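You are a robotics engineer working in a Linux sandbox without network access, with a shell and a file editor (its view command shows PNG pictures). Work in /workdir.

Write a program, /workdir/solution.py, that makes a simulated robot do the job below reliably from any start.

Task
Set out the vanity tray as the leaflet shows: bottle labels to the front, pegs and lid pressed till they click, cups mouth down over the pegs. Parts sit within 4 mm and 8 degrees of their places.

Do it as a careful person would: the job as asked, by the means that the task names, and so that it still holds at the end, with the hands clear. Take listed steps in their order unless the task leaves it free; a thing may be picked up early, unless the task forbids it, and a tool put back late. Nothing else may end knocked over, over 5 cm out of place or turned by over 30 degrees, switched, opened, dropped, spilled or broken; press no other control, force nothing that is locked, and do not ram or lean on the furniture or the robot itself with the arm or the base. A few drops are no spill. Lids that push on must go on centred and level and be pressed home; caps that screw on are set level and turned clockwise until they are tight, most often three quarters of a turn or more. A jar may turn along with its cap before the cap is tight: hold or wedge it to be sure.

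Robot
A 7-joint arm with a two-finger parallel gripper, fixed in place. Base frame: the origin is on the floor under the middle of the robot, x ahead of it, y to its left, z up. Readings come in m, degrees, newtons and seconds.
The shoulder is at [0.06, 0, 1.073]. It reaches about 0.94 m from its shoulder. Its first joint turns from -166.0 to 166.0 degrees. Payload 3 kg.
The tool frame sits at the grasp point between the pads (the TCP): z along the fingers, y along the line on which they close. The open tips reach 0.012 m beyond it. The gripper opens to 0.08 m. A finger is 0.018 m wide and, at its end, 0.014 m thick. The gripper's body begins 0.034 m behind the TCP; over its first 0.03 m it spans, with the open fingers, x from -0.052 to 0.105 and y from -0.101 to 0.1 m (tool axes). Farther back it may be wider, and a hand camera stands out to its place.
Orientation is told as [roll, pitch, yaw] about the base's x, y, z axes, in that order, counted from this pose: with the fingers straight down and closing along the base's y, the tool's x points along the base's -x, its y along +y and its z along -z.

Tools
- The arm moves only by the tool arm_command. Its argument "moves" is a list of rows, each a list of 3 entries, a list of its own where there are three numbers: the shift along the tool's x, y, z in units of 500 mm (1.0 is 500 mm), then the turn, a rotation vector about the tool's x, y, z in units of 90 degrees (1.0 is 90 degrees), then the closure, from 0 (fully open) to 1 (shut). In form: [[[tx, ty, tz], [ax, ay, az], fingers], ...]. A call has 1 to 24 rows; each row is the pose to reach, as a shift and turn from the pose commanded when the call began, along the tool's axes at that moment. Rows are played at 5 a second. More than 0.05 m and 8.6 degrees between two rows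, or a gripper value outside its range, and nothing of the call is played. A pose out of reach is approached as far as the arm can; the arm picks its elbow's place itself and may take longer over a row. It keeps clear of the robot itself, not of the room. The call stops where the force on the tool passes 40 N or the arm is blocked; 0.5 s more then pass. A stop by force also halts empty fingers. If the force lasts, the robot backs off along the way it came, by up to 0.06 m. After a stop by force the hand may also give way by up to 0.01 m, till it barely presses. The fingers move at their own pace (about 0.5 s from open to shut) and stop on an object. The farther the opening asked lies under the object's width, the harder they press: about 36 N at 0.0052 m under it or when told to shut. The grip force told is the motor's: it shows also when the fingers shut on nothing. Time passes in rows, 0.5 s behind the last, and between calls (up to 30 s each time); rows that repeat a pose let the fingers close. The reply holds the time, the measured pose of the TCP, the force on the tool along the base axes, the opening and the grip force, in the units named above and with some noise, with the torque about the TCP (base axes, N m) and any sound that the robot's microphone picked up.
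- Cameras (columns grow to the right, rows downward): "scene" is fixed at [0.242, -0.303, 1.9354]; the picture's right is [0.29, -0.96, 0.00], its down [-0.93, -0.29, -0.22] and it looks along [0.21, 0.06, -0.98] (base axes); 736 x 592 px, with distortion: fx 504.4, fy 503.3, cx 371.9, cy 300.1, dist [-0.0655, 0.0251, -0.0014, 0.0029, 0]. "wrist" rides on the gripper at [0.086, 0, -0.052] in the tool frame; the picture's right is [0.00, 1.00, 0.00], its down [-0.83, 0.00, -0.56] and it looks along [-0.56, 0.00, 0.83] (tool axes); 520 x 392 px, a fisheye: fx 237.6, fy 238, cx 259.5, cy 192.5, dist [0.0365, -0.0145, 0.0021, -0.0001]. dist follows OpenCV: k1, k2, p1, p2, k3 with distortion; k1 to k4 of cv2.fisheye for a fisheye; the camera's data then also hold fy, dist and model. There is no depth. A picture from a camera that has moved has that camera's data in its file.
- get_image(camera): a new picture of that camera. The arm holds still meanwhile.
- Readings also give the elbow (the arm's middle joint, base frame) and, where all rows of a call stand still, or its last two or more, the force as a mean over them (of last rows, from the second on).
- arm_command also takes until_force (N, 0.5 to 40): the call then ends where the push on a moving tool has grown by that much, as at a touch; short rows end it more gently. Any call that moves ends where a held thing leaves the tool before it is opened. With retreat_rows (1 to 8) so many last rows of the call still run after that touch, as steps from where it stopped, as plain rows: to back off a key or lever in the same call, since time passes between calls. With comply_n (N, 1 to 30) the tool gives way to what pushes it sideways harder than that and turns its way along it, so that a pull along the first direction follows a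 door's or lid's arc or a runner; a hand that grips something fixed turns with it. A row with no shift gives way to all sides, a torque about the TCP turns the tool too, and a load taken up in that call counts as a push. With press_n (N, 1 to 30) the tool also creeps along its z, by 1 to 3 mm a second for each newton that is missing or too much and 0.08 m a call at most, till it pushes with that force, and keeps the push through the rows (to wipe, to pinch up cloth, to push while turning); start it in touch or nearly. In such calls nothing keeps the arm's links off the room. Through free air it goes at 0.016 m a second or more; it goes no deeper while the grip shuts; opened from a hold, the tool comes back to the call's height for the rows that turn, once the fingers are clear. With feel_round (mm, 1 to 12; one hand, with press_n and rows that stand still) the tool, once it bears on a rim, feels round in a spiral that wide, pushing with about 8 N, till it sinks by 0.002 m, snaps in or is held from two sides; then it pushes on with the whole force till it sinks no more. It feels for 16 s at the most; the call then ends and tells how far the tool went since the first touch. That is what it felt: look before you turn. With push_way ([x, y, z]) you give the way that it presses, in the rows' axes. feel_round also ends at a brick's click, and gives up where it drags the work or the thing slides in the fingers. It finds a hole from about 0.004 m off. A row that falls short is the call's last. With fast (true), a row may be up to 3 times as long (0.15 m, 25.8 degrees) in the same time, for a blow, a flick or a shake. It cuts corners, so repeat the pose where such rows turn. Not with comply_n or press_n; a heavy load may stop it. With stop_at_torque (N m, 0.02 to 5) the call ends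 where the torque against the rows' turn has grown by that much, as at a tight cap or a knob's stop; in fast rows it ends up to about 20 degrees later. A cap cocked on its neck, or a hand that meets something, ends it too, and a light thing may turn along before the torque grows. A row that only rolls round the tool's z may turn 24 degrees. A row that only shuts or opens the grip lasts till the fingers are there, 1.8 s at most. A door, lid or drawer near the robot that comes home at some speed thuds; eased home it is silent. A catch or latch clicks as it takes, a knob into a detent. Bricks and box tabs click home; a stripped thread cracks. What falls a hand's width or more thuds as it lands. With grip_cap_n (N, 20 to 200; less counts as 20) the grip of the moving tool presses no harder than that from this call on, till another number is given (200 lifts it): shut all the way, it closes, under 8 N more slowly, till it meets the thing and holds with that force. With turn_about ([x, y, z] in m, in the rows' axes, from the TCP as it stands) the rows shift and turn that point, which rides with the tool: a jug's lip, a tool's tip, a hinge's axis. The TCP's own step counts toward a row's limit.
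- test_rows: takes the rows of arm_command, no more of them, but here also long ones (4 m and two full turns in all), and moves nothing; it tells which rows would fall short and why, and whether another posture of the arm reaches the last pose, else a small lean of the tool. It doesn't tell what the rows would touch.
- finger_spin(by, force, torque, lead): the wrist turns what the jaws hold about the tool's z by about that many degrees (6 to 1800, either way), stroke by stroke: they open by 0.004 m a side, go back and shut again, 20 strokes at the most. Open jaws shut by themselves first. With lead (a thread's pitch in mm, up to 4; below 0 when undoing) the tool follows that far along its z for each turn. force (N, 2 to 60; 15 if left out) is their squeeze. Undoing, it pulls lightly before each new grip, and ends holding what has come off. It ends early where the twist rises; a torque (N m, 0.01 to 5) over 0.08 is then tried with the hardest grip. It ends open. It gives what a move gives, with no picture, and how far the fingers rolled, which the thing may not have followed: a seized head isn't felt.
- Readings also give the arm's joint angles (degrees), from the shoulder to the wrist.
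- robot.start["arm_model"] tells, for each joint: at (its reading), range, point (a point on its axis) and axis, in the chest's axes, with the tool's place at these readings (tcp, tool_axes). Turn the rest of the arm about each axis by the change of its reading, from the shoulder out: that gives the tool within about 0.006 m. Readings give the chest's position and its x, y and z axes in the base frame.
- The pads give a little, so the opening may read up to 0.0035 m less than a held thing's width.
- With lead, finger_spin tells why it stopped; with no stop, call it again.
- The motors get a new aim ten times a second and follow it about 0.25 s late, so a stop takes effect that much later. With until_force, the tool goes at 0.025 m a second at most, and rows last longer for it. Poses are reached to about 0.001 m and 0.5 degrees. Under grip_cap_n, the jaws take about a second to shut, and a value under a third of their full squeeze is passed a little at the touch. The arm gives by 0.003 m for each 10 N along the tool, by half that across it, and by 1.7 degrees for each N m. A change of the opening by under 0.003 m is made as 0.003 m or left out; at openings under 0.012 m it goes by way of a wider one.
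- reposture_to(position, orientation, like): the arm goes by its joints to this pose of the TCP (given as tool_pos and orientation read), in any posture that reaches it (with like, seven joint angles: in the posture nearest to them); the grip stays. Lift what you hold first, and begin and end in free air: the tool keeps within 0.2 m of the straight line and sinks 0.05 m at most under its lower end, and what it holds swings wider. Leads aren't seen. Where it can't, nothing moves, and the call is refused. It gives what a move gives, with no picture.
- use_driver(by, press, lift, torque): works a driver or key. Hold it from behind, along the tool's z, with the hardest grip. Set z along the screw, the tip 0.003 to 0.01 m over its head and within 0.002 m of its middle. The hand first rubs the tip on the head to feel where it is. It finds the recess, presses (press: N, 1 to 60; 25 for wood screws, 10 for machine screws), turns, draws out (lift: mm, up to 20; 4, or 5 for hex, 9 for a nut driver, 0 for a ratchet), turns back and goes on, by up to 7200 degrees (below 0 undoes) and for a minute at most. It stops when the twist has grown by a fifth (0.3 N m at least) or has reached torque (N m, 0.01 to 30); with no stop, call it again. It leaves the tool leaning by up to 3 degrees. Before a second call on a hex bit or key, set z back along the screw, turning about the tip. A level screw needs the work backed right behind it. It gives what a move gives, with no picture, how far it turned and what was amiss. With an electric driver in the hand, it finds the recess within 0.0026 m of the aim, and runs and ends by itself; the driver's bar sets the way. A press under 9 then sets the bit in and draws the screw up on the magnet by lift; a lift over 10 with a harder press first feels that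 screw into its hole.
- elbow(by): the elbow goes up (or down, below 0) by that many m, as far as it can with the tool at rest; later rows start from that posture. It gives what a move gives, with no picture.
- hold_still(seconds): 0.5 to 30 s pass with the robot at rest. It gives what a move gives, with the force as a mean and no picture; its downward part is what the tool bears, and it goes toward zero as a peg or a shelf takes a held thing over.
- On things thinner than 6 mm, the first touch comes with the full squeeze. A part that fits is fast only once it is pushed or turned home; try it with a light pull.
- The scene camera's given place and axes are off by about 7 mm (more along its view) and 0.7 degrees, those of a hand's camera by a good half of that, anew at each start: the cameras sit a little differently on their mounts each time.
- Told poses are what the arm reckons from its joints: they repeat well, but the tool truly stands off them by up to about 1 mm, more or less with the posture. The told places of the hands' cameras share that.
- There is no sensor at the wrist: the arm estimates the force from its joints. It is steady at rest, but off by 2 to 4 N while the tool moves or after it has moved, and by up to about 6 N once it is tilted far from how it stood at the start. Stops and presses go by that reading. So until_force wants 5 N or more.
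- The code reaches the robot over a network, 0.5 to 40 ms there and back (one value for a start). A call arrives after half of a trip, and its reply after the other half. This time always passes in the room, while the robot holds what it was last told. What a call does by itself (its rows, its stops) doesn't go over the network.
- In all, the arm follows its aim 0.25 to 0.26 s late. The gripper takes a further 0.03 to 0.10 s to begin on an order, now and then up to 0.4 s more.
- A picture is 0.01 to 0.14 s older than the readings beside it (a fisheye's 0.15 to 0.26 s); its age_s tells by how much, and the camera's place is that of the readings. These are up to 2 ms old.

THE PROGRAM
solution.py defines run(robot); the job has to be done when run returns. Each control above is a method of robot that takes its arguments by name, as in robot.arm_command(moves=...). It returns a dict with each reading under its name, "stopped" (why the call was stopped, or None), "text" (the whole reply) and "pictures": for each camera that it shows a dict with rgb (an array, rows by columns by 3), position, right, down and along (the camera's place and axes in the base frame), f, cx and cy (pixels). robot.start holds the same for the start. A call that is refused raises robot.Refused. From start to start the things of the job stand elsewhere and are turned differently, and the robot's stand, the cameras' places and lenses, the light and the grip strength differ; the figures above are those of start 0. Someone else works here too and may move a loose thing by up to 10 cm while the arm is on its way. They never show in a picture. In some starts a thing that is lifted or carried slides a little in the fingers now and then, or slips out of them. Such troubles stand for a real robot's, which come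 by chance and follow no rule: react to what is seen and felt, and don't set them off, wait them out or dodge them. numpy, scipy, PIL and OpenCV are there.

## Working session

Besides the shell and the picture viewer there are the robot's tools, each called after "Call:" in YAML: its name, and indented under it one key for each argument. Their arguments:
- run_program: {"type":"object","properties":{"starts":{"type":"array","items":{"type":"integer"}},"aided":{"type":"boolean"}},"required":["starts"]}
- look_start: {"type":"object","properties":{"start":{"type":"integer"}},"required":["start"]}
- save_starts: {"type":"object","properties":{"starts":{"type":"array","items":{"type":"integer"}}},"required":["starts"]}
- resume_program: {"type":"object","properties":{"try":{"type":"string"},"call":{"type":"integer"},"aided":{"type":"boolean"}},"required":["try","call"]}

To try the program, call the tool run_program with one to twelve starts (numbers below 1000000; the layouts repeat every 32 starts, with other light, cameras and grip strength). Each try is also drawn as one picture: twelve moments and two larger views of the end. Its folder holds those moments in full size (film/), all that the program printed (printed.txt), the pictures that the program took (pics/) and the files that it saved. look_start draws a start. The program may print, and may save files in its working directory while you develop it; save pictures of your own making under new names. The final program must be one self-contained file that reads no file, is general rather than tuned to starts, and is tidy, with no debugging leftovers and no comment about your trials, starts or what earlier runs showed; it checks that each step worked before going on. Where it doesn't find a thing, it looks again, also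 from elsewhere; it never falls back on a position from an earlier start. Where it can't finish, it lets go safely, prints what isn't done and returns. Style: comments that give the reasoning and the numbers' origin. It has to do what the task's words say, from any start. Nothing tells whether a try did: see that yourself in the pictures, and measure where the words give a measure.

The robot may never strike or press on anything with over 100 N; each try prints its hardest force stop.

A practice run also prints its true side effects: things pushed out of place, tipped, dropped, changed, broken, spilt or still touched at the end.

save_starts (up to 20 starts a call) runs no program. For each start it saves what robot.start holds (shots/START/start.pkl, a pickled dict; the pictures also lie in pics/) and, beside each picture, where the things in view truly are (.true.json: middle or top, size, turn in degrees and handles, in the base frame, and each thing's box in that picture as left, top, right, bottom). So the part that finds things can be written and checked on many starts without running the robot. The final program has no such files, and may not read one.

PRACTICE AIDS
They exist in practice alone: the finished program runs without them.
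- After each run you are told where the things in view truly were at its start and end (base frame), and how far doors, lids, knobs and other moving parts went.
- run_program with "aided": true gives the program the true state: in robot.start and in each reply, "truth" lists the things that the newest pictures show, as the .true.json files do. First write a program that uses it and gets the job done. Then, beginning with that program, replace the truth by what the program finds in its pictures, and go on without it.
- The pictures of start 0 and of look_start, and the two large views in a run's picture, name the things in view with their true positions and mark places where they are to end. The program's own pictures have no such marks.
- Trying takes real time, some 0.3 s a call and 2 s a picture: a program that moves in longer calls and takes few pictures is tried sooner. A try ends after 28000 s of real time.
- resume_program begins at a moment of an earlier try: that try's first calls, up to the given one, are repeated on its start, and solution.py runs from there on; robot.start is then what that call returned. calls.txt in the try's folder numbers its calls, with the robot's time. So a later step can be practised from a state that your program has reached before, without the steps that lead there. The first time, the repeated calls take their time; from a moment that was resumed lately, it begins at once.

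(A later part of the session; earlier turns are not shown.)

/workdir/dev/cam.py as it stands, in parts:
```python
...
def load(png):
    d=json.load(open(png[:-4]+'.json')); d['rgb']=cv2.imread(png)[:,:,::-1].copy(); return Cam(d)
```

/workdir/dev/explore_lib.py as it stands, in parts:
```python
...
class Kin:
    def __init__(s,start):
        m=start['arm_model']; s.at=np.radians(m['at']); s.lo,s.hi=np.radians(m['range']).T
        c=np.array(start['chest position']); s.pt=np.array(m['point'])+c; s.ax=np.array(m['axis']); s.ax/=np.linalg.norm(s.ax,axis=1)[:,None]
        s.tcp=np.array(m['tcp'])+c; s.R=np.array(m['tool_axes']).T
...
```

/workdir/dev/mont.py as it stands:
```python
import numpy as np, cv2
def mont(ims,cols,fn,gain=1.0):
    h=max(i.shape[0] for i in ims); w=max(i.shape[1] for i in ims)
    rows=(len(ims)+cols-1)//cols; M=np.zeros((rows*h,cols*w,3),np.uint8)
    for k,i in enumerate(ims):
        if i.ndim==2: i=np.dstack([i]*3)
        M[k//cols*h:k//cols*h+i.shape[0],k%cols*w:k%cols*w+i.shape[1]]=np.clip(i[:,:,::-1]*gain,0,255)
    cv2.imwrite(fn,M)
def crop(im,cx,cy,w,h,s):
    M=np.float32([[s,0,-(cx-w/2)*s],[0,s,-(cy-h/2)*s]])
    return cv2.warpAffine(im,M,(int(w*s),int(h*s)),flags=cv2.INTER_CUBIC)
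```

View /workdir/tmp/a.png

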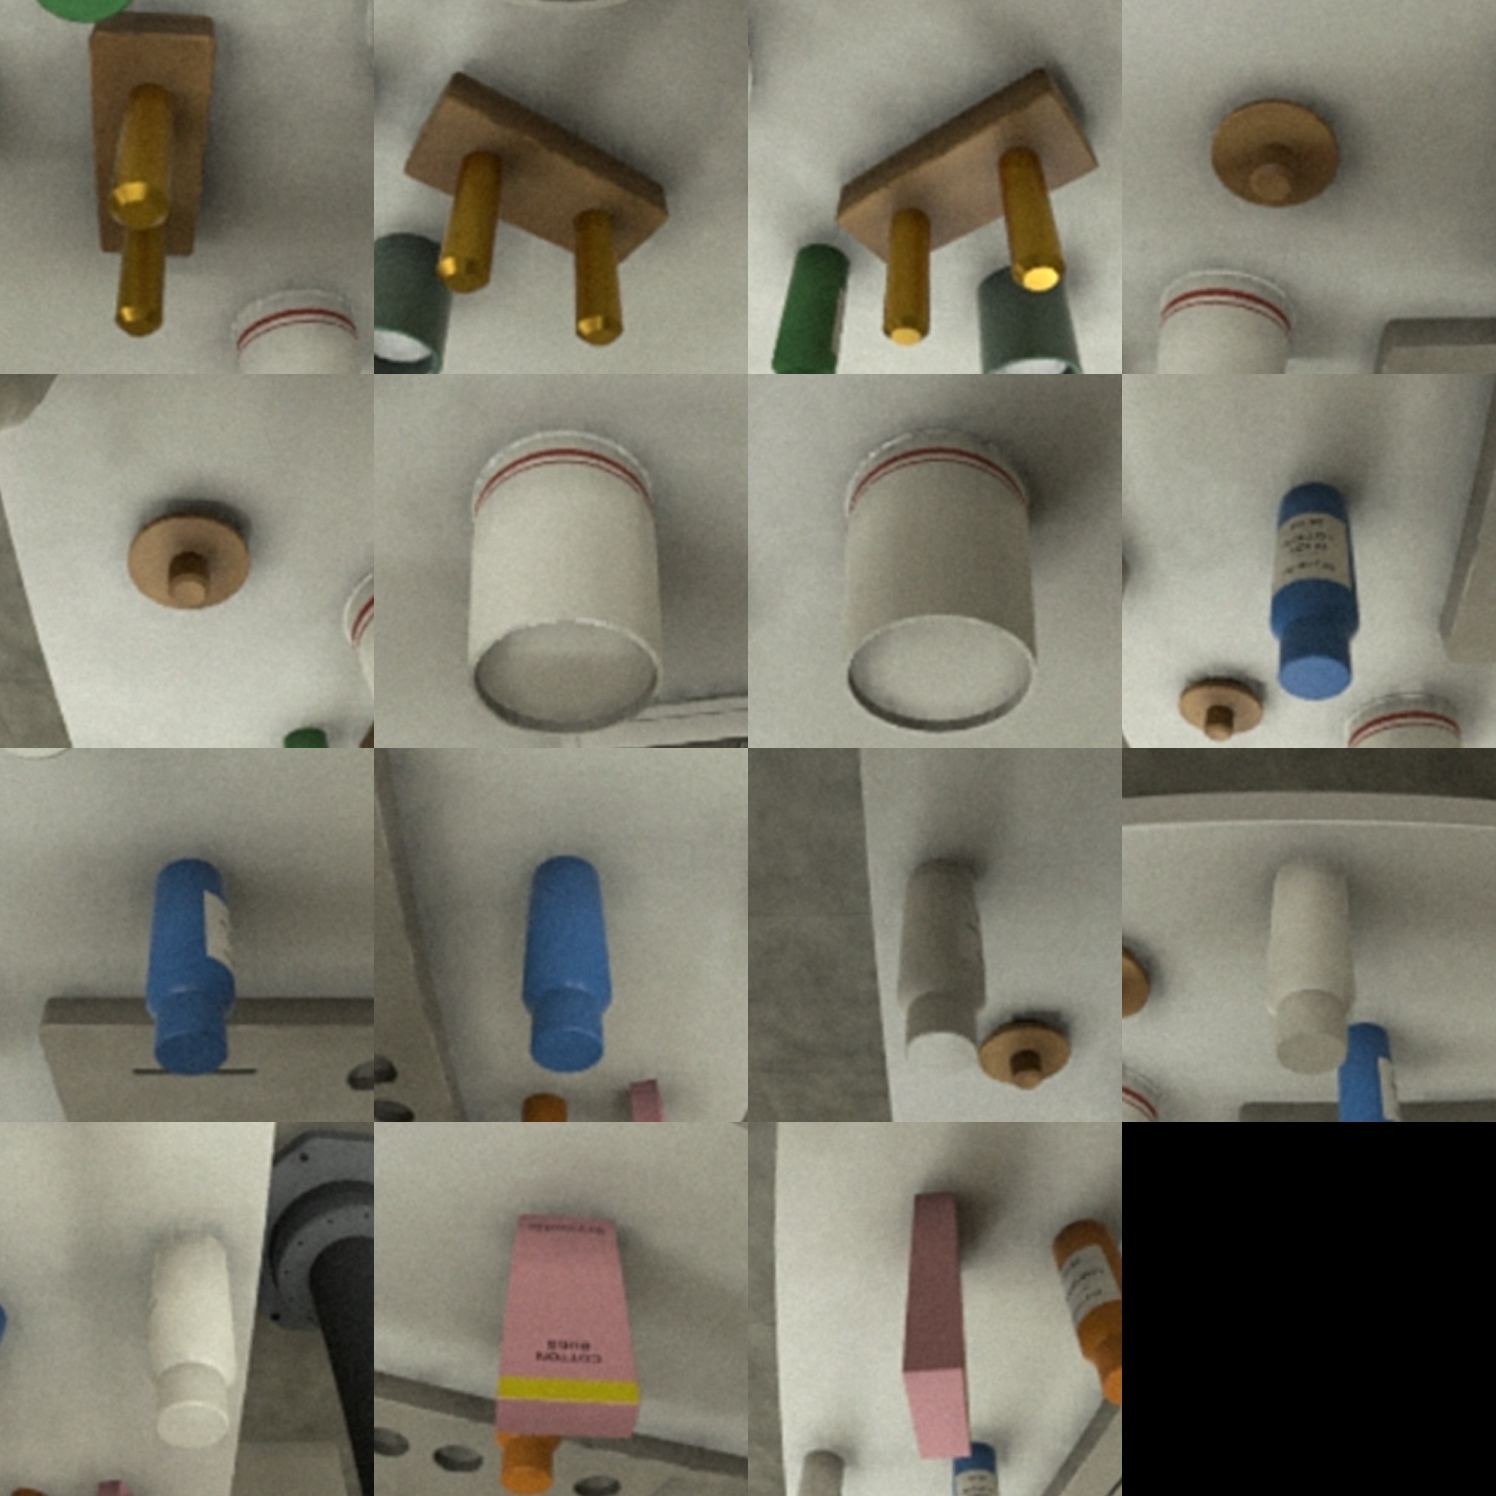

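View /workdir/tmp/b.png

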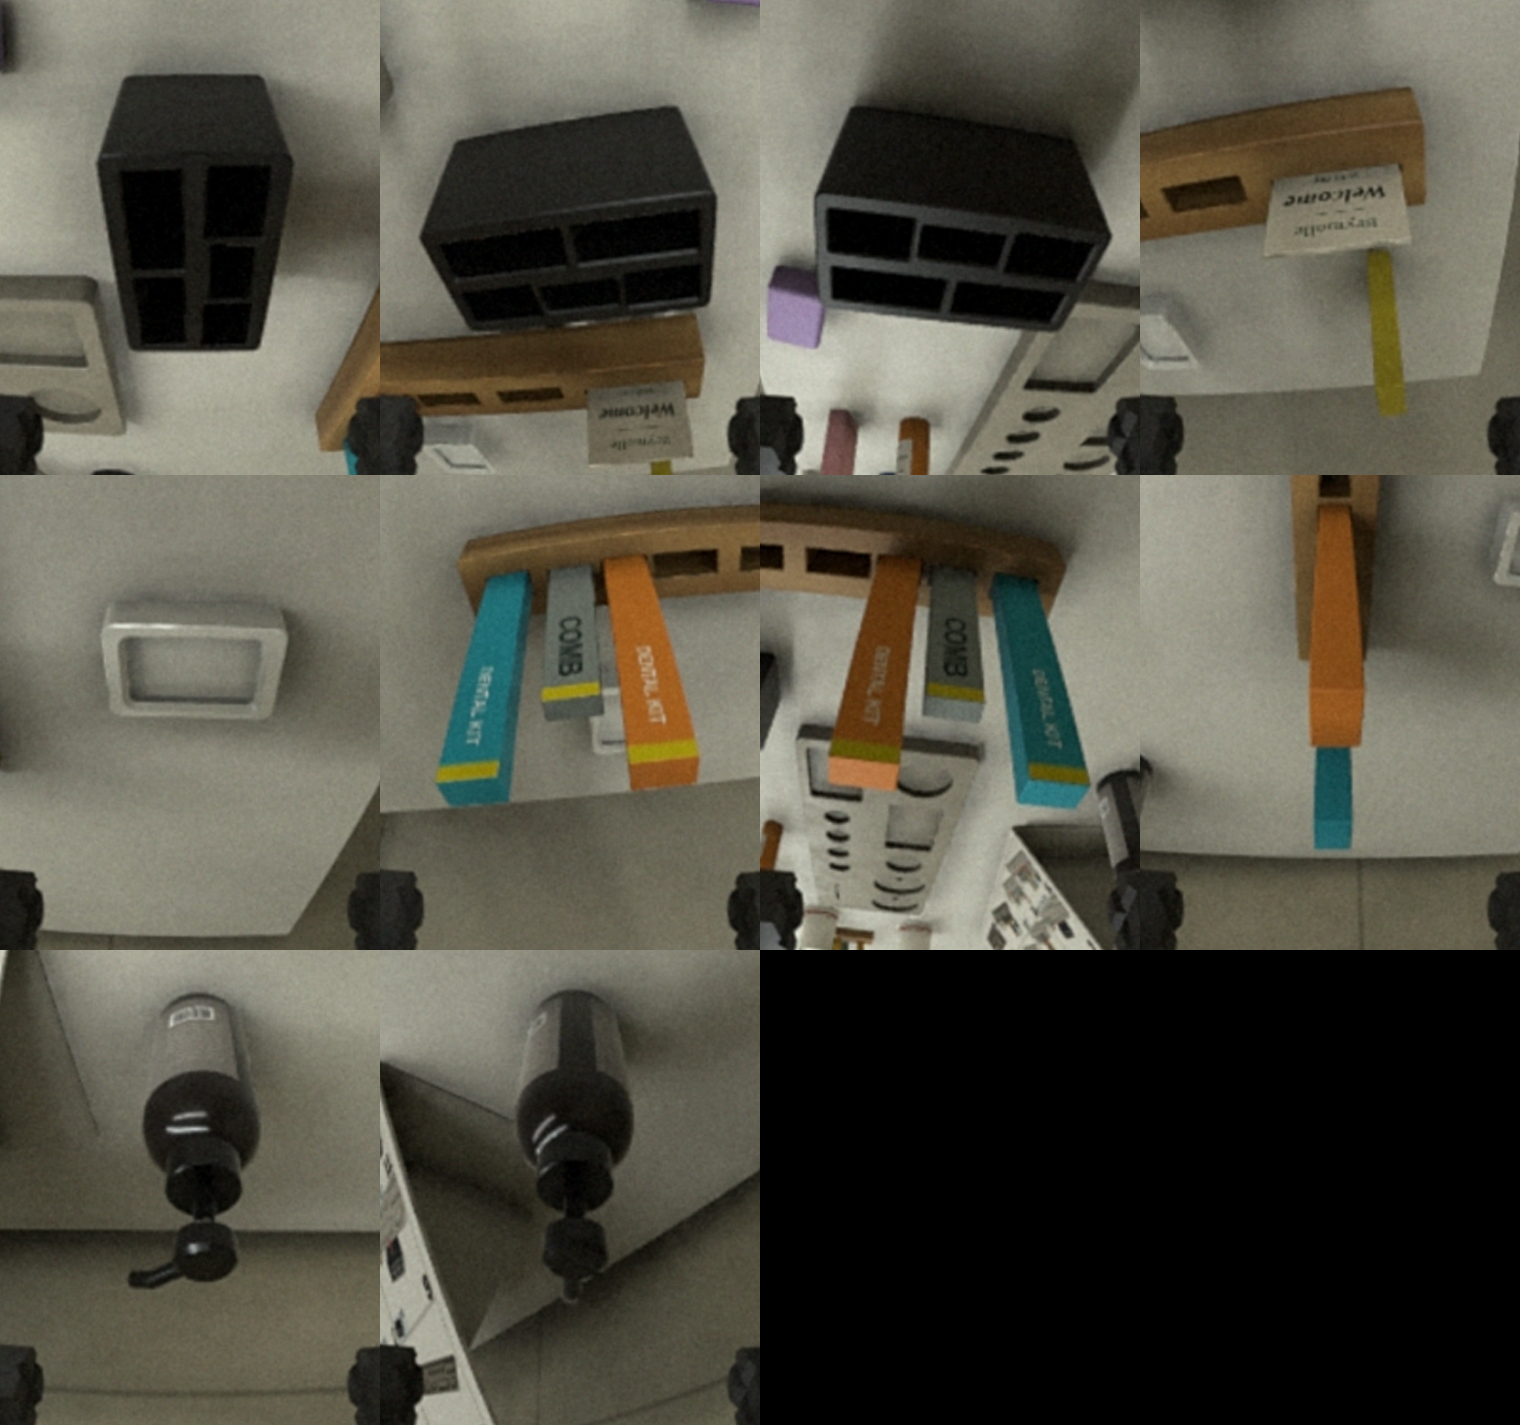

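```bash
cd /workdir; mkdir -p src; cat > src/a_geom.py <<'EOF'
import itertools
from dataclasses import dataclass, field

import cv2
import numpy as np
from scipy.spatial import ConvexHull
from scipy.spatial.transform import Rotation

MM = 1e-3
DEG = np.pi / 180
UP = np.array([0.0, 0.0, 1.0])


# ----------------------------------------------------------------------------------------------
# Poses, as 4 x 4 matrices
# ----------------------------------------------------------------------------------------------

def pose(position=(0, 0, 0), axes=None):
    T = np.eye(4)
    T[:3, 3] = position
    if axes is not None:
        T[:3, :3] = axes
    return T


def rotation(vector):
    return cv2.Rodrigues(np.asarray(vector, float))[0]


def upright(x, y, z, yaw=0.0):
    return pose((x, y, z), rotation((0, 0, yaw)))


def inverse(T):
    return pose(-T[:3, :3].T @ T[:3, 3], T[:3, :3].T)


def transform(T, points):
    return np.asarray(points) @ T[:3, :3].T + T[:3, 3]


def shifted(T, shift):
    return pose(T[:3, 3] + shift, T[:3, :3])


def nudged(T, step, frame):
    """T after a small shift and turn (six numbers) in the axes, and about the origin, of frame."""
    return frame @ pose(step[:3], rotation(step[3:6])) @ inverse(frame) @ T


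def yaw_of(T):
    return np.arctan2(T[1, 0] - T[0, 1], T[0, 0] + T[1, 1])


def lean_of(T):
    return np.arccos(np.clip(T[2, 2], -1, 1))


def wrap(angle, period=2 * np.pi):
    return (angle + period / 2) % period - period / 2


def unit(vectors):
    return vectors / (np.linalg.norm(vectors, axis=-1, keepdims=True) + 1e-12)


def gap(A, B):
    """Distance and angle between two poses."""
    turn = Rotation.from_matrix(A[:3, :3].T @ B[:3, :3])
    return np.linalg.norm(A[:3, 3] - B[:3, 3]), turn.magnitude()


# ----------------------------------------------------------------------------------------------
# Shapes: convex solids (what hides and what collides) and edges (what a picture shows)
# ----------------------------------------------------------------------------------------------

def circle(radius, z, x=0.0, y=0.0, sides=32):
    angle = np.arange(sides) * 2 * np.pi / sides
    return np.stack([x + radius * np.cos(angle), y + radius * np.sin(angle), np.full(sides, z)], 1)


def rectangle(length, width, z, x=0.0, y=0.0):
    signs = np.array([[-1, -1, 0], [1, -1, 0], [1, 1, 0], [-1, 1, 0]])
    return signs * [length / 2, width / 2, 0] + [x, y, z]


class Shape:
    """A thing's form. It is built in millimetres and kept in metres, with z up from its foot."""

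    def __init__(self):
        self.solids = []                # (corners, face planes) of each convex piece
        self.points = np.zeros((0, 3))  # samples on its fixed edges ...
        self.tangents = np.zeros((0, 3))
        self.hollow = np.zeros(0, bool)  # ... and whether they rim a hollow, which looks darker
        self.cones = []                 # round walls, whose outline depends on the viewpoint

    def solid(self, *rings):
        corners = np.vstack(rings) * MM
        planes = np.unique(ConvexHull(corners).equations.round(6), axis=0)
        self.solids.append((corners, planes))
        return self

    def _edge(self, points, tangents, hollow):
        self.points = np.vstack([self.points, points * MM])
        self.tangents = np.vstack([self.tangents, unit(tangents)])
        self.hollow = np.append(self.hollow, np.full(len(points), hollow))
        return self

    def line(self, a, b, hollow=False, spare=2.5, spacing=3.0):
        """A straight edge. Its ends are spared, since corners are rounded and blurred."""
        a, b = np.array(a, float), np.array(b, float)
        length = np.linalg.norm(b - a)
        if length <= 2 * spare:
            return self
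        along = np.linspace(spare, length - spare, int(np.clip(length / spacing, 2, 30)))
        return self._edge(a + np.outer(along / length, b - a), np.tile(b - a, (len(along), 1)), hollow)

    def outline(self, corners, **style):
        for a, b in zip(corners, np.roll(corners, -1, 0)):
            self.line(a, b, **style)
        return self

    def ring(self, radius, z, x=0.0, y=0.0, hollow=False):
        points = circle(radius, z, x, y, int(np.clip(2.2 * radius, 16, 56)))
        return self._edge(points, np.cross(UP, points - [x, y, z]), hollow)

    def box(self, length, width, height, foot=0.0, spare=2.5):
        low, high = rectangle(length, width, foot), rectangle(length, width, height)
        for a, b in zip(low, high):
            self.line(a, b, spare=spare)
        return self.solid(low, high).outline(low, spare=spare).outline(high, spare=spare)

    def lathe(self, profile, rings=()):
        """A turned body through the given (radius, height) pairs; rings are its visible creases."""
        for (r0, z0), (r1, z1) in zip(profile, profile[1:]):
            if z1 > z0:
                self.solid(circle(r0, z0, sides=20), circle(r1, z1, sides=20))
                if z1 - z0 > 6:
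                    self.cones.append(np.array([r0, z0, r1, z1]) * MM)
        for radius, z in rings:
            self.ring(radius, z)
        return self

    def edges(self, eye):
        """Edge samples (points, tangents, hollow) as seen from eye, all in the shape's own frame."""
        points, tangents = [self.points], [self.tangents]
        bearing, reach = np.arctan2(eye[1], eye[0]), np.hypot(eye[0], eye[1])
        for r0, z0, r1, z1 in self.cones:
            # Sight lines graze a cone where cos(angle) = its radius at eye level / the eye's reach.
            level = r0 + (r1 - r0) * (eye[2] - z0) / (z1 - z0)
            if abs(level) < 0.95 * reach:
                share = np.linspace(0.08, 0.92, int(np.clip((z1 - z0) / (3 * MM), 3, 24)))[:, None]
                for angle in bearing + np.arccos(level / reach) * np.array([-1, 1]):
                    out = np.array([np.cos(angle), np.sin(angle), 0])
                    a, b = r0 * out + z0 * UP, r1 * out + z1 * UP
                    points.append(a + share * (b - a))
                    tangents.append(np.tile(unit(b - a), (len(share), 1)))
        points = np.vstack(points)
        return points, np.vstack(tangents), np.pad(self.hollow, (0, len(points) - len(self.hollow)))

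    def hides(self, eye, points, grow):
        """Which points lie behind the shape, grown by so much, when seen from eye (own frame)."""
        hidden = np.zeros(len(points), bool)
        sight = points - eye
        way = unit(sight)
        for corners, planes in self.solids:
            middle = corners.mean(0)
            size = np.linalg.norm(corners - middle, axis=1).max() + abs(grow)
            near = np.flatnonzero(np.linalg.norm(np.cross(way, middle - eye), axis=1) < size)
            if len(near):
                rate = sight[near] @ planes[:, :3].T
                cut = (grow - planes[:, 3] - planes[:, :3] @ eye) / np.where(rate == 0, 1e-12, rate)
                enter = np.where(rate < 0, cut, 0).max(1)
                leave = np.where(rate >= 0, cut, 1).min(1)
                hidden[near] |= np.maximum(enter, 0) < np.minimum(leave, 1)
        return hidden

    def corners(self):
        return np.vstack([corners for corners, _ in self.solids])
EOF
cat > src/b_view.py <<'EOF'


# ----------------------------------------------------------------------------------------------
# Pictures, and fitting shapes to their edges
# ----------------------------------------------------------------------------------------------

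class View:
    """One picture with its lens and its camera's pose."""

    def __init__(self, picture):
        self.rgb = picture["rgb"].astype(np.float32)
        self.smooth = cv2.GaussianBlur(self.rgb, (0, 0), 0.6)
        axes = np.array([picture["right"], picture["down"], picture["along"]], float).T
        self.told = pose(picture["position"], Rotation.from_matrix(axes).as_matrix())
        self.camera = self.told         # the true pose, once the mount's error is known
        self.focal = np.array([picture["f"], picture.get("fy", picture["f"])])
        self.centre = np.array([picture["cx"], picture["cy"]])
        self.lens = picture["dist"]
        self.fisheye = picture["model"] == "fisheye"
        self.tool = None                # a hand picture: where the tool was ...
        self.own = []                   # ... and the (shape, pose) pairs of the robot in the way

    @property
    def eye(self):
        return self.camera[:3, 3]

    def pixels(self, local):
        """Pixels of points given in the camera's frame, and whether they are in the picture."""
        x, y, z = local[..., 0], local[..., 1], local[..., 2]
        off_axis = np.sqrt(x * x + y * y) + 1e-9
        angle = np.arctan2(off_axis, z)
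        if self.fisheye:
            k, a2 = self.lens, angle * angle
            scale = angle * (1 + a2 * (k[0] + a2 * (k[1] + a2 * (k[2] + a2 * k[3])))) / off_axis
            u, v = x * scale, y * scale
        else:
            k1, k2, p1, p2, k3 = self.lens
            x, y = x / np.maximum(z, 0.01), y / np.maximum(z, 0.01)
            r2 = x * x + y * y
            scale = 1 + r2 * (k1 + r2 * (k2 + r2 * k3))
            u = x * scale + 2 * p1 * x * y + p2 * (r2 + 2 * x * x)
            v = y * scale + 2 * p2 * x * y + p1 * (r2 + 2 * y * y)
        u, v = u * self.focal[0] + self.centre[0], v * self.focal[1] + self.centre[1]
        rows, columns = self.rgb.shape[:2]
        # The fisheye's picture is a disc that goes black a little beyond 59 degrees.
        inside = (u > 3) & (v > 3) & (u < columns - 4) & (v < rows - 4) & (angle < 59 * DEG)
        return np.stack([u, v], -1), inside

    def project(self, points):
        return self.pixels(transform(inverse(self.camera), points))

    def sample(self, pixels, image=None, method=cv2.INTER_LINEAR):
        image = self.smooth if image is None else image
        if pixels.size == 0:
            return np.zeros(pixels.shape[:-1] + image.shape[2:], np.float32)
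        grid = pixels.reshape(len(pixels), -1, 2).astype(np.float32)
        values = cv2.remap(image, grid, None, method, borderMode=cv2.BORDER_REPLICATE)
        return values.reshape(pixels.shape[:-1] + image.shape[2:])

    def clear(self, points, others=()):
        """Which points are in the picture with neither the robot nor the other things before them."""
        seen = self.project(points)[1]
        for shape, T, grow in [(s, T, 2 * MM) for s, T in self.own] + [(s, T, MM) for s, T in others]:
            back, index = inverse(T), np.flatnonzero(seen)
            seen[index] = ~shape.hides(transform(back, self.eye), transform(back, points[index]), grow)
        return seen

    def visible_edges(self, shape, T, others=()):
        """The shape's edge samples that show: own points, pixels, normals in the picture, hollow."""
        eye = transform(inverse(T), self.eye)
        points, tangents, hollow = shape.edges(eye)
        keep = ~shape.hides(eye, points, -0.4 * MM)
        keep[keep] = self.clear(transform(T, points[keep]), others)
        points, tangents, hollow = points[keep], tangents[keep], hollow[keep]
        pixels = self.project(transform(T, points))[0]
        along = unit(self.project(transform(T, points + 0.5 * MM * tangents))[0] - pixels)
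        # Rims run anticlockwise seen from above, so this normal points out of the hollow.
        return points, pixels, along[:, ::-1] * [-1, 1], hollow

    def steps(self, pixels, normals, hollow, reach):
        """Seeks a step in colour within reach of each pixel, along its normal: (offset, strength).

        Strength runs from 0 (no more than grain) to 1 (a clear edge)."""
        across = np.arange(-reach - 1, reach + 1.01, 0.5)
        along = normals[:, ::-1] * [1, -1]
        grid = (pixels[:, None, None] + across[:, None, None] * normals[:, None, None]
                + np.array([-1.5, 0, 1.5])[:, None] * along[:, None, None])
        profile = self.sample(grid, method=cv2.INTER_CUBIC).mean(2)
        slope = profile[:, 2:] - profile[:, :-2]
        size = np.where(hollow[:, None], slope.mean(2), np.sqrt((slope ** 2).mean(2)))
        before, middle, after = size[:, :-2], size[:, 1:-1], size[:, 2:]
        places = across[2:-2]
        merit = np.sqrt(np.maximum(middle, 0)) * np.exp(-0.5 * (places / reach) ** 2)
        merit *= (middle >= before) & (middle > after)
        best = (np.arange(len(pixels)), merit.argmax(1))
        bend = np.minimum(before[best] - 2 * middle[best] + after[best], -1e-6)
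        offset = places[best[1]] + np.clip(0.25 * (before[best] - after[best]) / bend, -0.25, 0.25)
        # The grain makes slopes of up to about 1.5 grey levels a pixel.
        strength = np.clip((middle[best] - 1.5) / 4, 0, 1) * (merit[best] > 0)
        return offset, strength


@dataclass
class Fit:
    step: np.ndarray      # the numbers that were sought
    spread: np.ndarray    # their standard deviations
    support: float        # the share of the visible edges that the pictures confirm
    count: int            # the number of visible edge samples


def fit_edges(shape, placing, sigma, reaches, others=()):
    """Finds the numbers that lay the shape's edges on those in the pictures.

    placing(numbers) gives a (view, camera pose, shape pose) for each picture; sigma tells how far
    each number may be from zero; reaches are the search widths in pixels, one for each round."""
    sigma = np.array(sigma, float)
    free = np.flatnonzero(sigma > 0)
    step = np.zeros(len(sigma))
    for reach in reaches:
        matches, strengths = [], []
        for view, camera, T in placing(step):
            # Seen from a camera that has moved, the shape is as if it had moved the other way.
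            points, pixels, normals, hollow = view.visible_edges(
                shape, view.camera @ inverse(camera) @ T, others)
            offset, strength = view.steps(pixels, normals, hollow, reach)
            matches.append((points, normals, (pixels * normals).sum(1) + offset))
            strengths.append(strength)
        strength = np.concatenate(strengths)

        def misses(numbers):
            return np.concatenate([
                (view.pixels(transform(inverse(camera) @ T, points))[0] * normals).sum(1) - found
                for (view, camera, T), (points, normals, found) in zip(placing(numbers), matches)])

        miss = misses(step)
        probes = np.diag(0.01 * sigma)[free]
        jacobian = np.stack([(misses(step + probe) - miss) / 0.01 for probe in probes], 1)
        change = np.zeros(len(free))
        for width in np.geomspace(0.6 * reach, max(0.2 * reach, 0.45), 6):
            weight = strength / (1 + ((miss + jacobian @ change) / width) ** 2) ** 2
            # Neighbouring samples err alike, so each counts as if it were 1 pixel uncertain.
            normal = jacobian.T @ (jacobian * weight[:, None]) + np.eye(len(free))
            change = -np.linalg.solve(normal, jacobian.T @ (weight * miss) + step[free] / sigma[free])
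        step[free] += change * sigma[free]
    spread = np.zeros(len(sigma))
    spread[free] = np.sqrt(np.diag(np.linalg.inv(normal))) * sigma[free]
    agree = strength * (np.abs(miss + jacobian @ change) < 0.8)
    return Fit(step, spread, agree.sum() / max(len(agree), 1), len(agree))


def fit_pose(shape, T, views, sigma, reaches, others=(), frame=None):
    """Refines a shape's pose; sigma is for shifts and turns in frame (else level, at its foot)."""
    frame = pose(T[:3, 3]) if frame is None else frame

    def placing(step):
        moved = nudged(T, step, frame)
        return [(view, view.camera, moved) for view in views]

    fit = fit_edges(shape, placing, sigma, reaches, others)
    return nudged(T, fit.step, frame), fit
EOF
cat > dev/common.py <<'EOF'
import sys,glob,pickle,json,os,time
sys.path.insert(0,'/workdir/dev')
for f in sorted(glob.glob('/workdir/src/[a-y]_*.py')):
    exec(compile(open(f).read(),f,'exec'),globals())
from mont import *
np.set_printoptions(precision=4,suppress=True,linewidth=170)
def overlay(view,items,s=4,box=None,gain=1.3,size=None,others=()):
    pts=[view.visible_edges(sh,T,others)[1] for sh,T in items]
    allp=np.vstack(pts)
    if box is None:
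        if len(allp)==0: return np.zeros((10,10,3),np.uint8)
        lo,hi=allp.min(0)-8,allp.max(0)+8; c=(lo+hi)/2; w,h=hi-lo
        if size: s=size/max(w,h); w=h=max(w,h)
    else: c=np.array(box[:2]); w,h=box[2:]
    im=crop(np.clip(view.rgb*gain,0,255).astype(np.uint8),c[0],c[1],w,h,s)
    cols=[(255,0,0),(0,255,0),(0,80,255),(255,0,255),(255,255,0),(0,255,255)]
    for k,p in enumerate(pts):
        for u in (p-(c-[w/2,h/2]))*s: cv2.circle(im,(int(u[0]*16),int(u[1]*16)),16 if s>1.6 else 8,cols[k%6],-1,cv2.LINE_AA,4)
    return im
def ortho(view,T,xr,yr,z,s):
    X,Y=np.meshgrid(np.arange(xr[0],xr[1],1/s),np.arange(yr[1],yr[0],-1/s))
    px,ok=view.project(transform(T,np.stack([X,Y,0*X+z],-1)*MM))
    return view.sample(px,view.rgb,cv2.INTER_CUBIC)*ok[...,None]
EOF
cat > dev/t1.py <<'EOF'
exec(open('/workdir/dev/common.py').read())
L=pickle.load(open('runs/005_start0/log.pkl','rb'))
V=[View(p) for p,_ in L['tray']]
T=upright(0.555,-0.232,0.74,-88.5*DEG)
ims=[ortho(V[i],T,(-250,250),(-110,110),18,3) for i in (0,)]
im=np.clip(ims[0]*1.4,0,255).astype(np.uint8)
for x in range(-240,250,20): cv2.line(im,((x+250)*3,0),((x+250)*3,12),(255,0,0)); cv2.putText(im,str(x),((x+250)*3-12,24),0,0.4,(255,0,0))
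for y in range(-100,110,20): cv2.line(im,(0,(110-y)*3),(12,(110-y)*3),(255,0,0)); cv2.putText(im,str(y),(14,(110-y)*3+4),0,0.4,(255,0,0))
mont([im],1,'tmp/a.png')
EOF
python3 dev/t1.py
```

```text
(no output)
```

View /workdir/tmp/a.png

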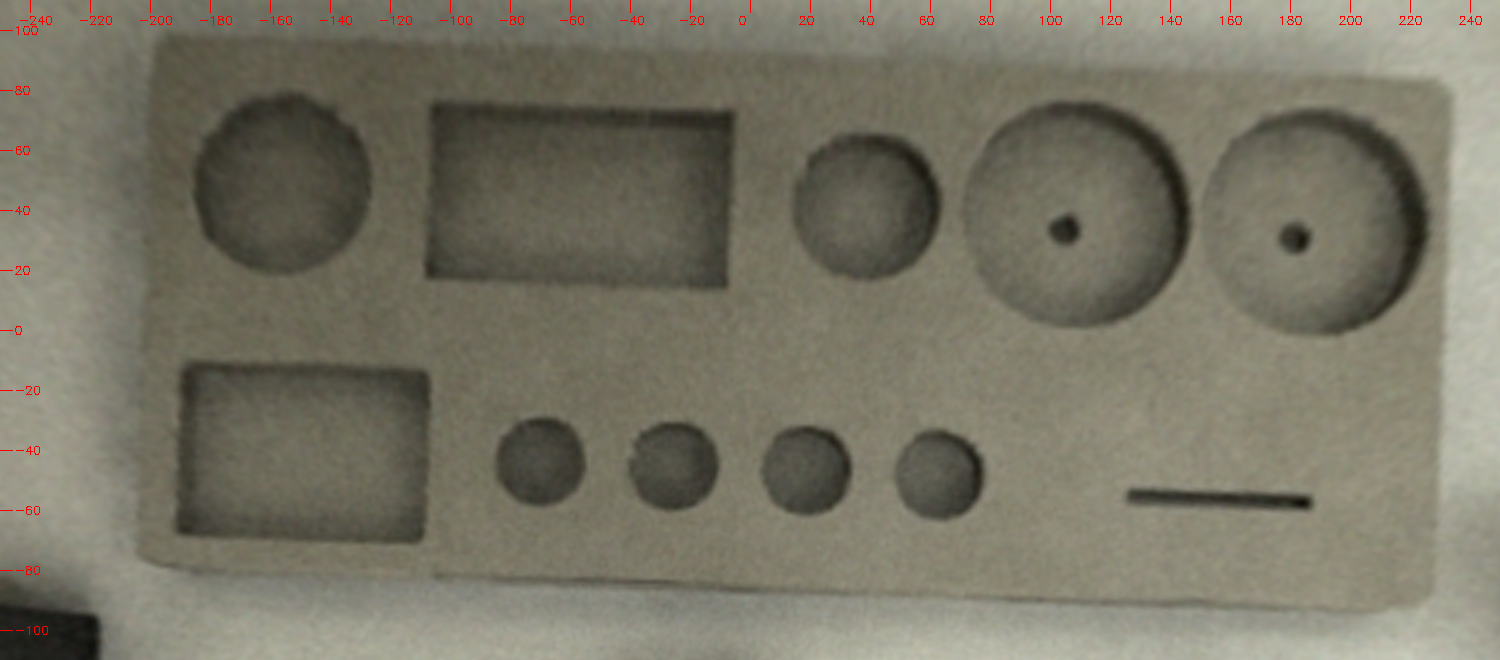

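```bash
cd /workdir; cat > dev/t2.py <<'EOF'
exec(open('/workdir/dev/common.py').read())
from scipy.optimize import least_squares
L=pickle.load(open('runs/005_start0/log.pkl','rb'))
V=[View(p) for p,_ in L['tray']]
T0=upright(0.555,-0.232,0.74,-88.5*DEG)@upright(0.0145,0.0015,0,-2*DEG)
# name: x,y,z,a,b (b=None round)
F={'disp':[-171.8,41.5,18,29.5,None],'caddy':[-72.7,41,18,101,59],'jar':[23.1,40.6,18,24.5,None],'cup1':[92.8,40.5,18,37.7,None],'cup2':[172.5,40.2,18,37.7,None],
'dish':[-162,-47.9,18,83,58],'slot':[144.1,-52.8,18,62,4.5],'h1':[92.8,40.5,11,5.3,None],'h2':[172.5,40.2,11,5.3,None],'out':[0,0,18,432,176]}
for i in range(4): F['b%d'%i]=[-82.9+44.3*i,-48.1,18,15,None]
names=list(F)
def shape(n):
    x,y,z,a,b=F[n]; s=Shape()
    return s.ring(a,0,hollow=True) if b is None else s.outline(rectangle(a,b,0),hollow=n!='out',spare=12 if n=='out' else 3)
def local(n,d):
    x,y,z,a,b=F[n]; M=np.eye(4); M[0,0]=1+d[3]/a; M[1,1]=1+(d[3]/a if b is None else d[4]/b); M[:3,3]=(np.array([x,y,z])+d[:3])*MM; return M
S={n:shape(n) for n in names}
nv=len(V)
def unpack(x): return x[:6],x[6:12],x[12:12+5*len(names)].reshape(-1,5),x[12+5*len(names):].reshape(-1,6)
sig=np.concatenate([[4*MM]*3+[0.5*DEG]*3,[10*MM,10*MM,5*MM,.3*DEG,.3*DEG,3*DEG],np.concatenate([[2,2,3 if n[0]=='h' or n=='out' else 0.001,2,2] for n in names]),np.tile([0.3*MM]*3+[0.04*DEG]*3,nv)])
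x=np.zeros(len(sig))
def cams(x):
    c,t,f,e=unpack(x); return [v.told@pose(c[:3],rotation(c[3:]))@pose(ei[:3],rotation(ei[3:])) for v,ei in zip(V,e)],T0@pose(t[:3],rotation(t[3:])),f
for reach,use in [(9,8),(6,8),(4,15),(3,15),(2,15),(2,15)]:
    C,T,f=cams(x); M=[]
    for i,v in enumerate(V[:use]):
        v.camera=C[i]
        for j,n in enumerate(names):
            if reach>5 and n in('h1','h2','out','slot'): continue
            P=S[n].points; W=T@local(n,f[j]); px,ok=v.project(transform(W,P)); ok&=px[:,1]<250
            al=unit(v.project(transform(W,P+S[n].tangents*0.5*MM))[0]-px); nr=al[:,::-1]*[-1,1]
            if ok.sum()<3: continue
            o,s=v.steps(px[ok],nr[ok],S[n].hollow[ok],reach)
            M.append((i,j,P[ok],nr[ok],(px[ok]*nr[ok]).sum(1)+o,s*(0.3 if n=='out' else 1)))
    def res(z):
        C,T,f=cams(z*sig); Ci=[inverse(c)@T for c in C]; Lc=[local(n,f[j]) for j,n in enumerate(names)]
        return np.concatenate([(V[i].pixels(transform(Ci[i]@Lc[j],P))[0]*nr).sum(1)-d for i,j,P,nr,d,s in M])
    w0=np.concatenate([m[5] for m in M]); z=x/sig; r=res(z)
    J=np.stack([(res(z+0.01*e)-r)/0.01 for e in np.eye(len(z))],1); dz=0*z
    for k in np.geomspace(reach*.6,0.5,6):
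        w=w0/(1+((r+J@dz)/k)**2)**2*4
        H=J.T@(J*w[:,None])+np.eye(len(z)); dz=-np.linalg.solve(H,J.T@(w*r)+z)
    x=(z+dz)*sig; rr=r+J@dz
    print(reach,len(r),'med',np.median(abs(rr[w0>.5])),'strong',(w0>.5).mean())
c,t,f,e=unpack(x); sd=np.sqrt(np.diag(np.linalg.inv(H)))*sig
print('cam',c[:3]*1000,c[3:]/DEG,'sd',sd[:3]*1000,sd[3:6]/DEG); C,T,f=cams(x); print('tray',T[:3,3],yaw_of(T)/DEG,t[3:]/DEG,sd[6:9]*1000)
for j,n in enumerate(names): print(n,np.round(np.array([u or 0 for u in F[n]])+f[j],2))
print(np.round(e*np.array([1000]*3+[1/DEG]*3),2))
pickle.dump((pose(c[:3],rotation(c[3:])),T),open('tmp/cal0.pkl','wb'))
EOF
time python3 dev/t2.py
```

```text
9 4207 med 0.15647799611634805 strong 0.9840741621107678
6 4208 med 0.13746781544650158 strong 0.9821768060836502
4 9154 med 0.1576799920259826 strong 0.8511033428009613
3 9187 med 0.15229154379882376 strong 0.8538151736148906
2 9187 med 0.14925230600774436 strong 0.8533797757701099
2 9187 med 0.15074313812069953 strong 0.8534886252313051
cam [-1.7727  0.0655 -6.5208] [ 0.0629  0.0933 -0.4281] sd [0.1645 0.3461 0.4625] [0.0269 0.03   0.0395]
tray [ 0.5546 -0.2483  0.7418] -90.04739069937875 [0.028  0.0202 0.4526] [0.5686 0.5486 0.5288]
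disp [-174.05   41.1    18.     29.98    0.  ]
caddy [-73.98  41.05  18.   102.27  60.24]
jar [22.89 41.17 18.   25.02  0.  ]
cup1 [93.73 41.05 18.   38.68  0.  ]
cup2 [174.56  41.05  18.    38.6    0.  ]
dish [-163.92  -48.84   18.     84.21   58.21]
slot [144.1  -53.62  18.    62.     4.76]
h1 [93.89 41.27  8.36  4.98  0.  ]
h2 [174.36  40.99   8.78   5.04   0.  ]
out [  0.52   0.96  18.67 438.27 179.49]
b0 [-84.14 -48.78  18.    15.01   0.  ]
b1 [-39.08 -48.71  18.    15.01   0.  ]
b2 [  5.9  -48.7   18.    15.02   0.  ]
b3 [ 50.8  -48.72  18.    15.09   0.  ]
[[ 0.22 -0.08 -0.07  0.   -0.   -0.01]
 [ 0.01 -0.03  0.12  0.01  0.01  0.01]
 [-0.01  0.22 -0.34 -0.01  0.02 -0.02]
 [ 0.08  0.04 -0.04  0.   -0.03  0.02]
 [ 0.07  0.04  0.16  0.    0.    0.  ]
 [ 0.05 -0.02  0.03 -0.04  0.01 -0.02]
 [-0.06 -0.1   0.21  0.02  0.03 -0.01]
 [ 0.11  0.08 -0.17 -0.03  0.05 -0.02]
 [ 0.13 -0.51  0.15  0.02 -0.02  0.04]
 [ 0.2  -0.02  0.09 -0.01 -0.05 -0.02]
 [-0.27  0.19 -0.28 -0.01 -0.01 -0.03]
 [-0.27  0.04 -0.29  0.01  0.01 -0.03]
 [-0.12  0.14 -0.1   0.   -0.02  0.02]
 [-0.1   0.08  0.03  0.02 -0.01  0.06]
 [-0.05 -0.07  0.45  0.01 -0.    0.01]]
real	0m5.881s
user	0m6.695s
sys	0m0.176s
```

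```bash
cd /workdir; cat >> dev/common.py <<'EOF'
def fit_shape(builder,par,T,views,reaches=(5,4,3,2,2),fixed=(),psig=(4,4,0,0,0,5),others=()):
    keys=[k for k in par if k not in fixed]; par=dict(par)
    sig=np.concatenate([np.array(psig)*np.array([MM]*3+[DEG]*3),np.full(len(keys),3.0)])+1e-9
    for reach in reaches:
        sh=builder(**par); M=[]
        for v in views:
            eye=transform(inverse(T),v.eye); P,tn,ho=sh.edges(eye); k=~sh.hides(eye,P,-0.4*MM); k[k]=v.clear(transform(T,P[k]),others)
            _,px,nr,ho=v.visible_edges(sh,T,others); o,s=v.steps(px,nr,ho,reach); M.append((v,eye,k,nr,(px*nr).sum(1)+o,s))
        def res(z):
            d=z*sig; s2=builder(**{**par,**{k:par[k]+d[6+i] for i,k in enumerate(keys)}}); T2=nudged(T,d[:6],pose(T[:3,3]))
            return np.concatenate([(v.project(transform(T2,s2.edges(eye)[0][k]))[0]*nr).sum(1)-f for v,eye,k,nr,f,s in M])
        z=np.zeros(len(sig)); r=res(z); J=[]
        for e in np.eye(len(z)):
            try: J.append((res(2e-3*e)-r)/2e-3)
            except Exception: J.append((res(-2e-3*e)-r)/-2e-3)
        J=np.stack(J,1); w0=np.concatenate([m[5] for m in M])
        for k in np.geomspace(reach*.6,0.5,6):
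            w=w0/(1+((r+J@z)/k)**2)**2; H=J.T@(J*w[:,None])+np.eye(len(z)); z=-np.linalg.solve(H,J.T@(w*r))
        d=z*sig; T=nudged(T,d[:6],pose(T[:3,3]))
        for i,k in enumerate(keys): par[k]+=d[6+i]
    sd=np.sqrt(np.diag(np.linalg.inv(H)))*sig
    print('  pos',T[:3,3],round(yaw_of(T)/DEG,1),' '.join(f'{k}={par[k]:.1f}({sd[6+i]:.1f})' for i,k in enumerate(keys)),'support %.2f'%((w0*(abs(r+J@z)<.8)).mean()))
    return par,T
EOF
cat > dev/t3.py <<'EOF'
exec(open('/workdir/dev/common.py').read())
L=pickle.load(open('runs/005_start0/log.pkl','rb')); D,TT=pickle.load(open('tmp/cal0.pkl','rb'))
V={k:[View(p) for p,_ in L[k]] for k in L}
for k in V:
    for v in V[k]: v.camera=v.told@D
ims=[]
def go(name,b,par,T,views,show=2,**kw):
    print(name); par,T=fit_shape(b,par,T,views,**kw)
    for v in views[:show]: ims.append(overlay(v,[(b(**par),T)],size=370))
    return T
def peg(r,h,c,z0): return Shape().lathe([(r,z0),(r,h-c),(r-c,h)],[(r,h-c),(r-c,h)])
go('peg',peg,dict(r=7,h=80,c=2,z0=22),upright(0.492,-0.664,0.74),V['pegs'],fixed=('z0',),show=1)
go('peg',peg,dict(r=7,h=80,c=2,z0=22),upright(0.542,-0.667,0.74),V['pegs'][1:],fixed=('z0',),show=1)
def box(l,w,h): return Shape().box(l,w,h)
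go('holder',box,dict(l=100,w=40,h=18),upright(0.517,-0.6655,0.74,-3*DEG),V['pegs'][1:]+V['pegs'][:1],show=1,reaches=(9,7,5,3,2))
def lid(r,h,k,t,z): return Shape().lathe([(r,z),(r,h),(k,h),(k,t)],[(r,h),(r,z),(k,t)])
p=V['lid']; 
import cam
def tri(views,pix):
    A=[];B=[]
    for v,u in zip(views,pix):
        from scipy.optimize import least_squares
    f=lambda X:np.concatenate([v.project(X[None])[0][0]-u for v,u in zip(views,pix)])
    return least_squares(f,np.array([.4,-.4,.75])).x
X=tri(V['lid'],[(175+(1275-1122)/2.2,80+153/2.2),(175+189/2.2,80+(561-374)/2.2)]); print(X)
go('lid',lid,dict(r=24,h=(X[2]-.74)*1000,k=7,t=26,z=(X[2]-.74)*1000-3),upright(X[0],X[1],0.74),V['lid']+V['blue'][:1]+V['white'][:1])
def cup(r0,r1,h,rs,zs): return Shape().lathe([(r0,3),(r1,h)],[(r1,h),(rs,zs)])
go('cup',cup,dict(r0=33.5,r1=26,h=85,rs=33,zs=10),upright(0.647,-0.588,0.74),V['cup'])
def bottle(r,s,n,c,h): return Shape().lathe([(r,0),(r,s),(c,n),(c,h)],[(r,0.5),(r,s),(c,h)])
go('bottle',bottle,dict(r=14,s=60,n=66,c=10.5,h=83),upright(0.403,-0.399,0.74),V['blue'],fixed=('n',))
go('pink',box,dict(l=40,w=16,h=100),upright(0.351,-0.246,0.74,107*DEG),V['pink'],show=0)
def caddy(l,w,h,fx,fy,fl,fw,bx,by,bl,bw,cw):
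    s=Shape().box(l,w,h)
    for x in(-fx,fx): s.outline(rectangle(fl,fw,h,x,fy),hollow=True)
    for x in(-bx,bx): s.outline(rectangle(bl,bw,h,x,by),hollow=True)
    return s.outline(rectangle(bl,cw,h,0,by),hollow=True)
go('caddy',caddy,dict(l=100,w=58,h=62,fx=23,fy=-13,fl=43,fw=19,bx=32,by=13,bl=29,bw=20,cw=16),upright(0.399,0.023,0.74,1*DEG),V['caddy'],show=3)
def dish(l,w,h,a,b): return Shape().box(l,w,h,spare=6).outline(rectangle(a,b,h),spare=4,hollow=True)
go('dish',dish,dict(l=82,w=56,h=22,a=66,b=42),upright(0.56,0.312,0.74,-91*DEG),V['dish']+V['kits'][2:],show=1)
def disp(r,s,c,c0,c1,hr,h0,h): return Shape().lathe([(r,0),(r,s),(r-3,s+10),(c,c0),(c,c1),(4,c1),(4,h0),(hr,h0),(hr,h)],[(r,1),(c,c1),(hr,h),(hr,h0)])
go('disp',disp,dict(r=29,s=115,c=15,c0=138,c1=155,hr=11,h0=176,h=191),upright(0.822+0.004*-0.616,-0.07+0.004*0.788,0.74,38*DEG),V['disp'],fixed=('s',))
def jar(r,h,ri): return Shape().lathe([(r,0),(r,h)],[(r,0),(r,h)]).ring(ri,h,hollow=True)
go('jar',jar,dict(r=24,h=56,ri=21),upright(0.49,-0.753,0.74),V['pegs'][::-1]+V['cup'][1:],show=2)
mont(ims,4,'tmp/a.png')
EOF
python3 dev/t3.py
```

```text
peg
  pos [ 0.4926 -0.663   0.74  ] -0.0 r=7.9(0.1) h=82.1(0.3) c=2.9(0.3) support 0.53
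peg
  pos [ 0.5425 -0.6657  0.74  ] -0.0 r=7.8(0.1) h=82.2(0.3) c=3.9(0.3) support 0.62
holder
  pos [ 0.5175 -0.6646  0.74  ] -3.2 l=99.3(0.3) w=38.9(0.2) h=19.9(0.2) support 0.74
[ 0.3546 -0.5232  0.7472]
lid
  pos [ 0.3544 -0.5231  0.74  ] -0.0 r=23.8(0.1) h=10.8(0.2) k=7.9(0.1) t=24.4(0.3) z=5.8(0.4) support 0.82
cup
  pos [ 0.6477 -0.5867  0.74  ] -0.0 r0=36.0(0.3) r1=25.7(0.1) h=84.9(0.2) rs=34.3(0.3) zs=12.7(0.8) support 0.70
bottle
  pos [ 0.4044 -0.3979  0.74  ] -0.0 r=13.6(0.1) s=62.6(0.6) c=10.0(0.1) h=83.5(0.2) support 0.75
pink
  pos [ 0.3521 -0.2446  0.74  ] 105.5 l=39.6(0.2) w=16.3(0.2) h=100.2(0.2) support 0.86
caddy
  pos [0.4    0.0246 0.74  ] 0.7 l=97.9(0.2) w=56.3(0.1) h=62.4(0.1) fx=22.7(0.1) fy=-13.1(0.1) fl=42.2(0.3) fw=18.8(0.2) bx=31.0(0.1) by=12.5(0.1) bl=28.0(0.2) bw=19.4(0.2) cw=15.6(0.3) support 0.74
dish
  pos [0.5613 0.3129 0.74  ] -91.6 l=81.9(0.3) w=56.0(0.3) h=21.6(0.4) a=68.2(0.5) b=44.2(0.5) support 0.65
disp
  pos [ 0.8209 -0.0653  0.74  ] 38.0 r=28.7(0.2) c=15.9(0.2) c0=137.9(3.0) c1=152.5(0.4) hr=11.7(0.2) h0=179.1(0.4) h=189.0(0.3) support 0.55
jar
  pos [ 0.4911 -0.7519  0.74  ] 0.0 r=23.3(0.1) h=55.0(0.1) ri=23.7(0.2) support 0.68
```

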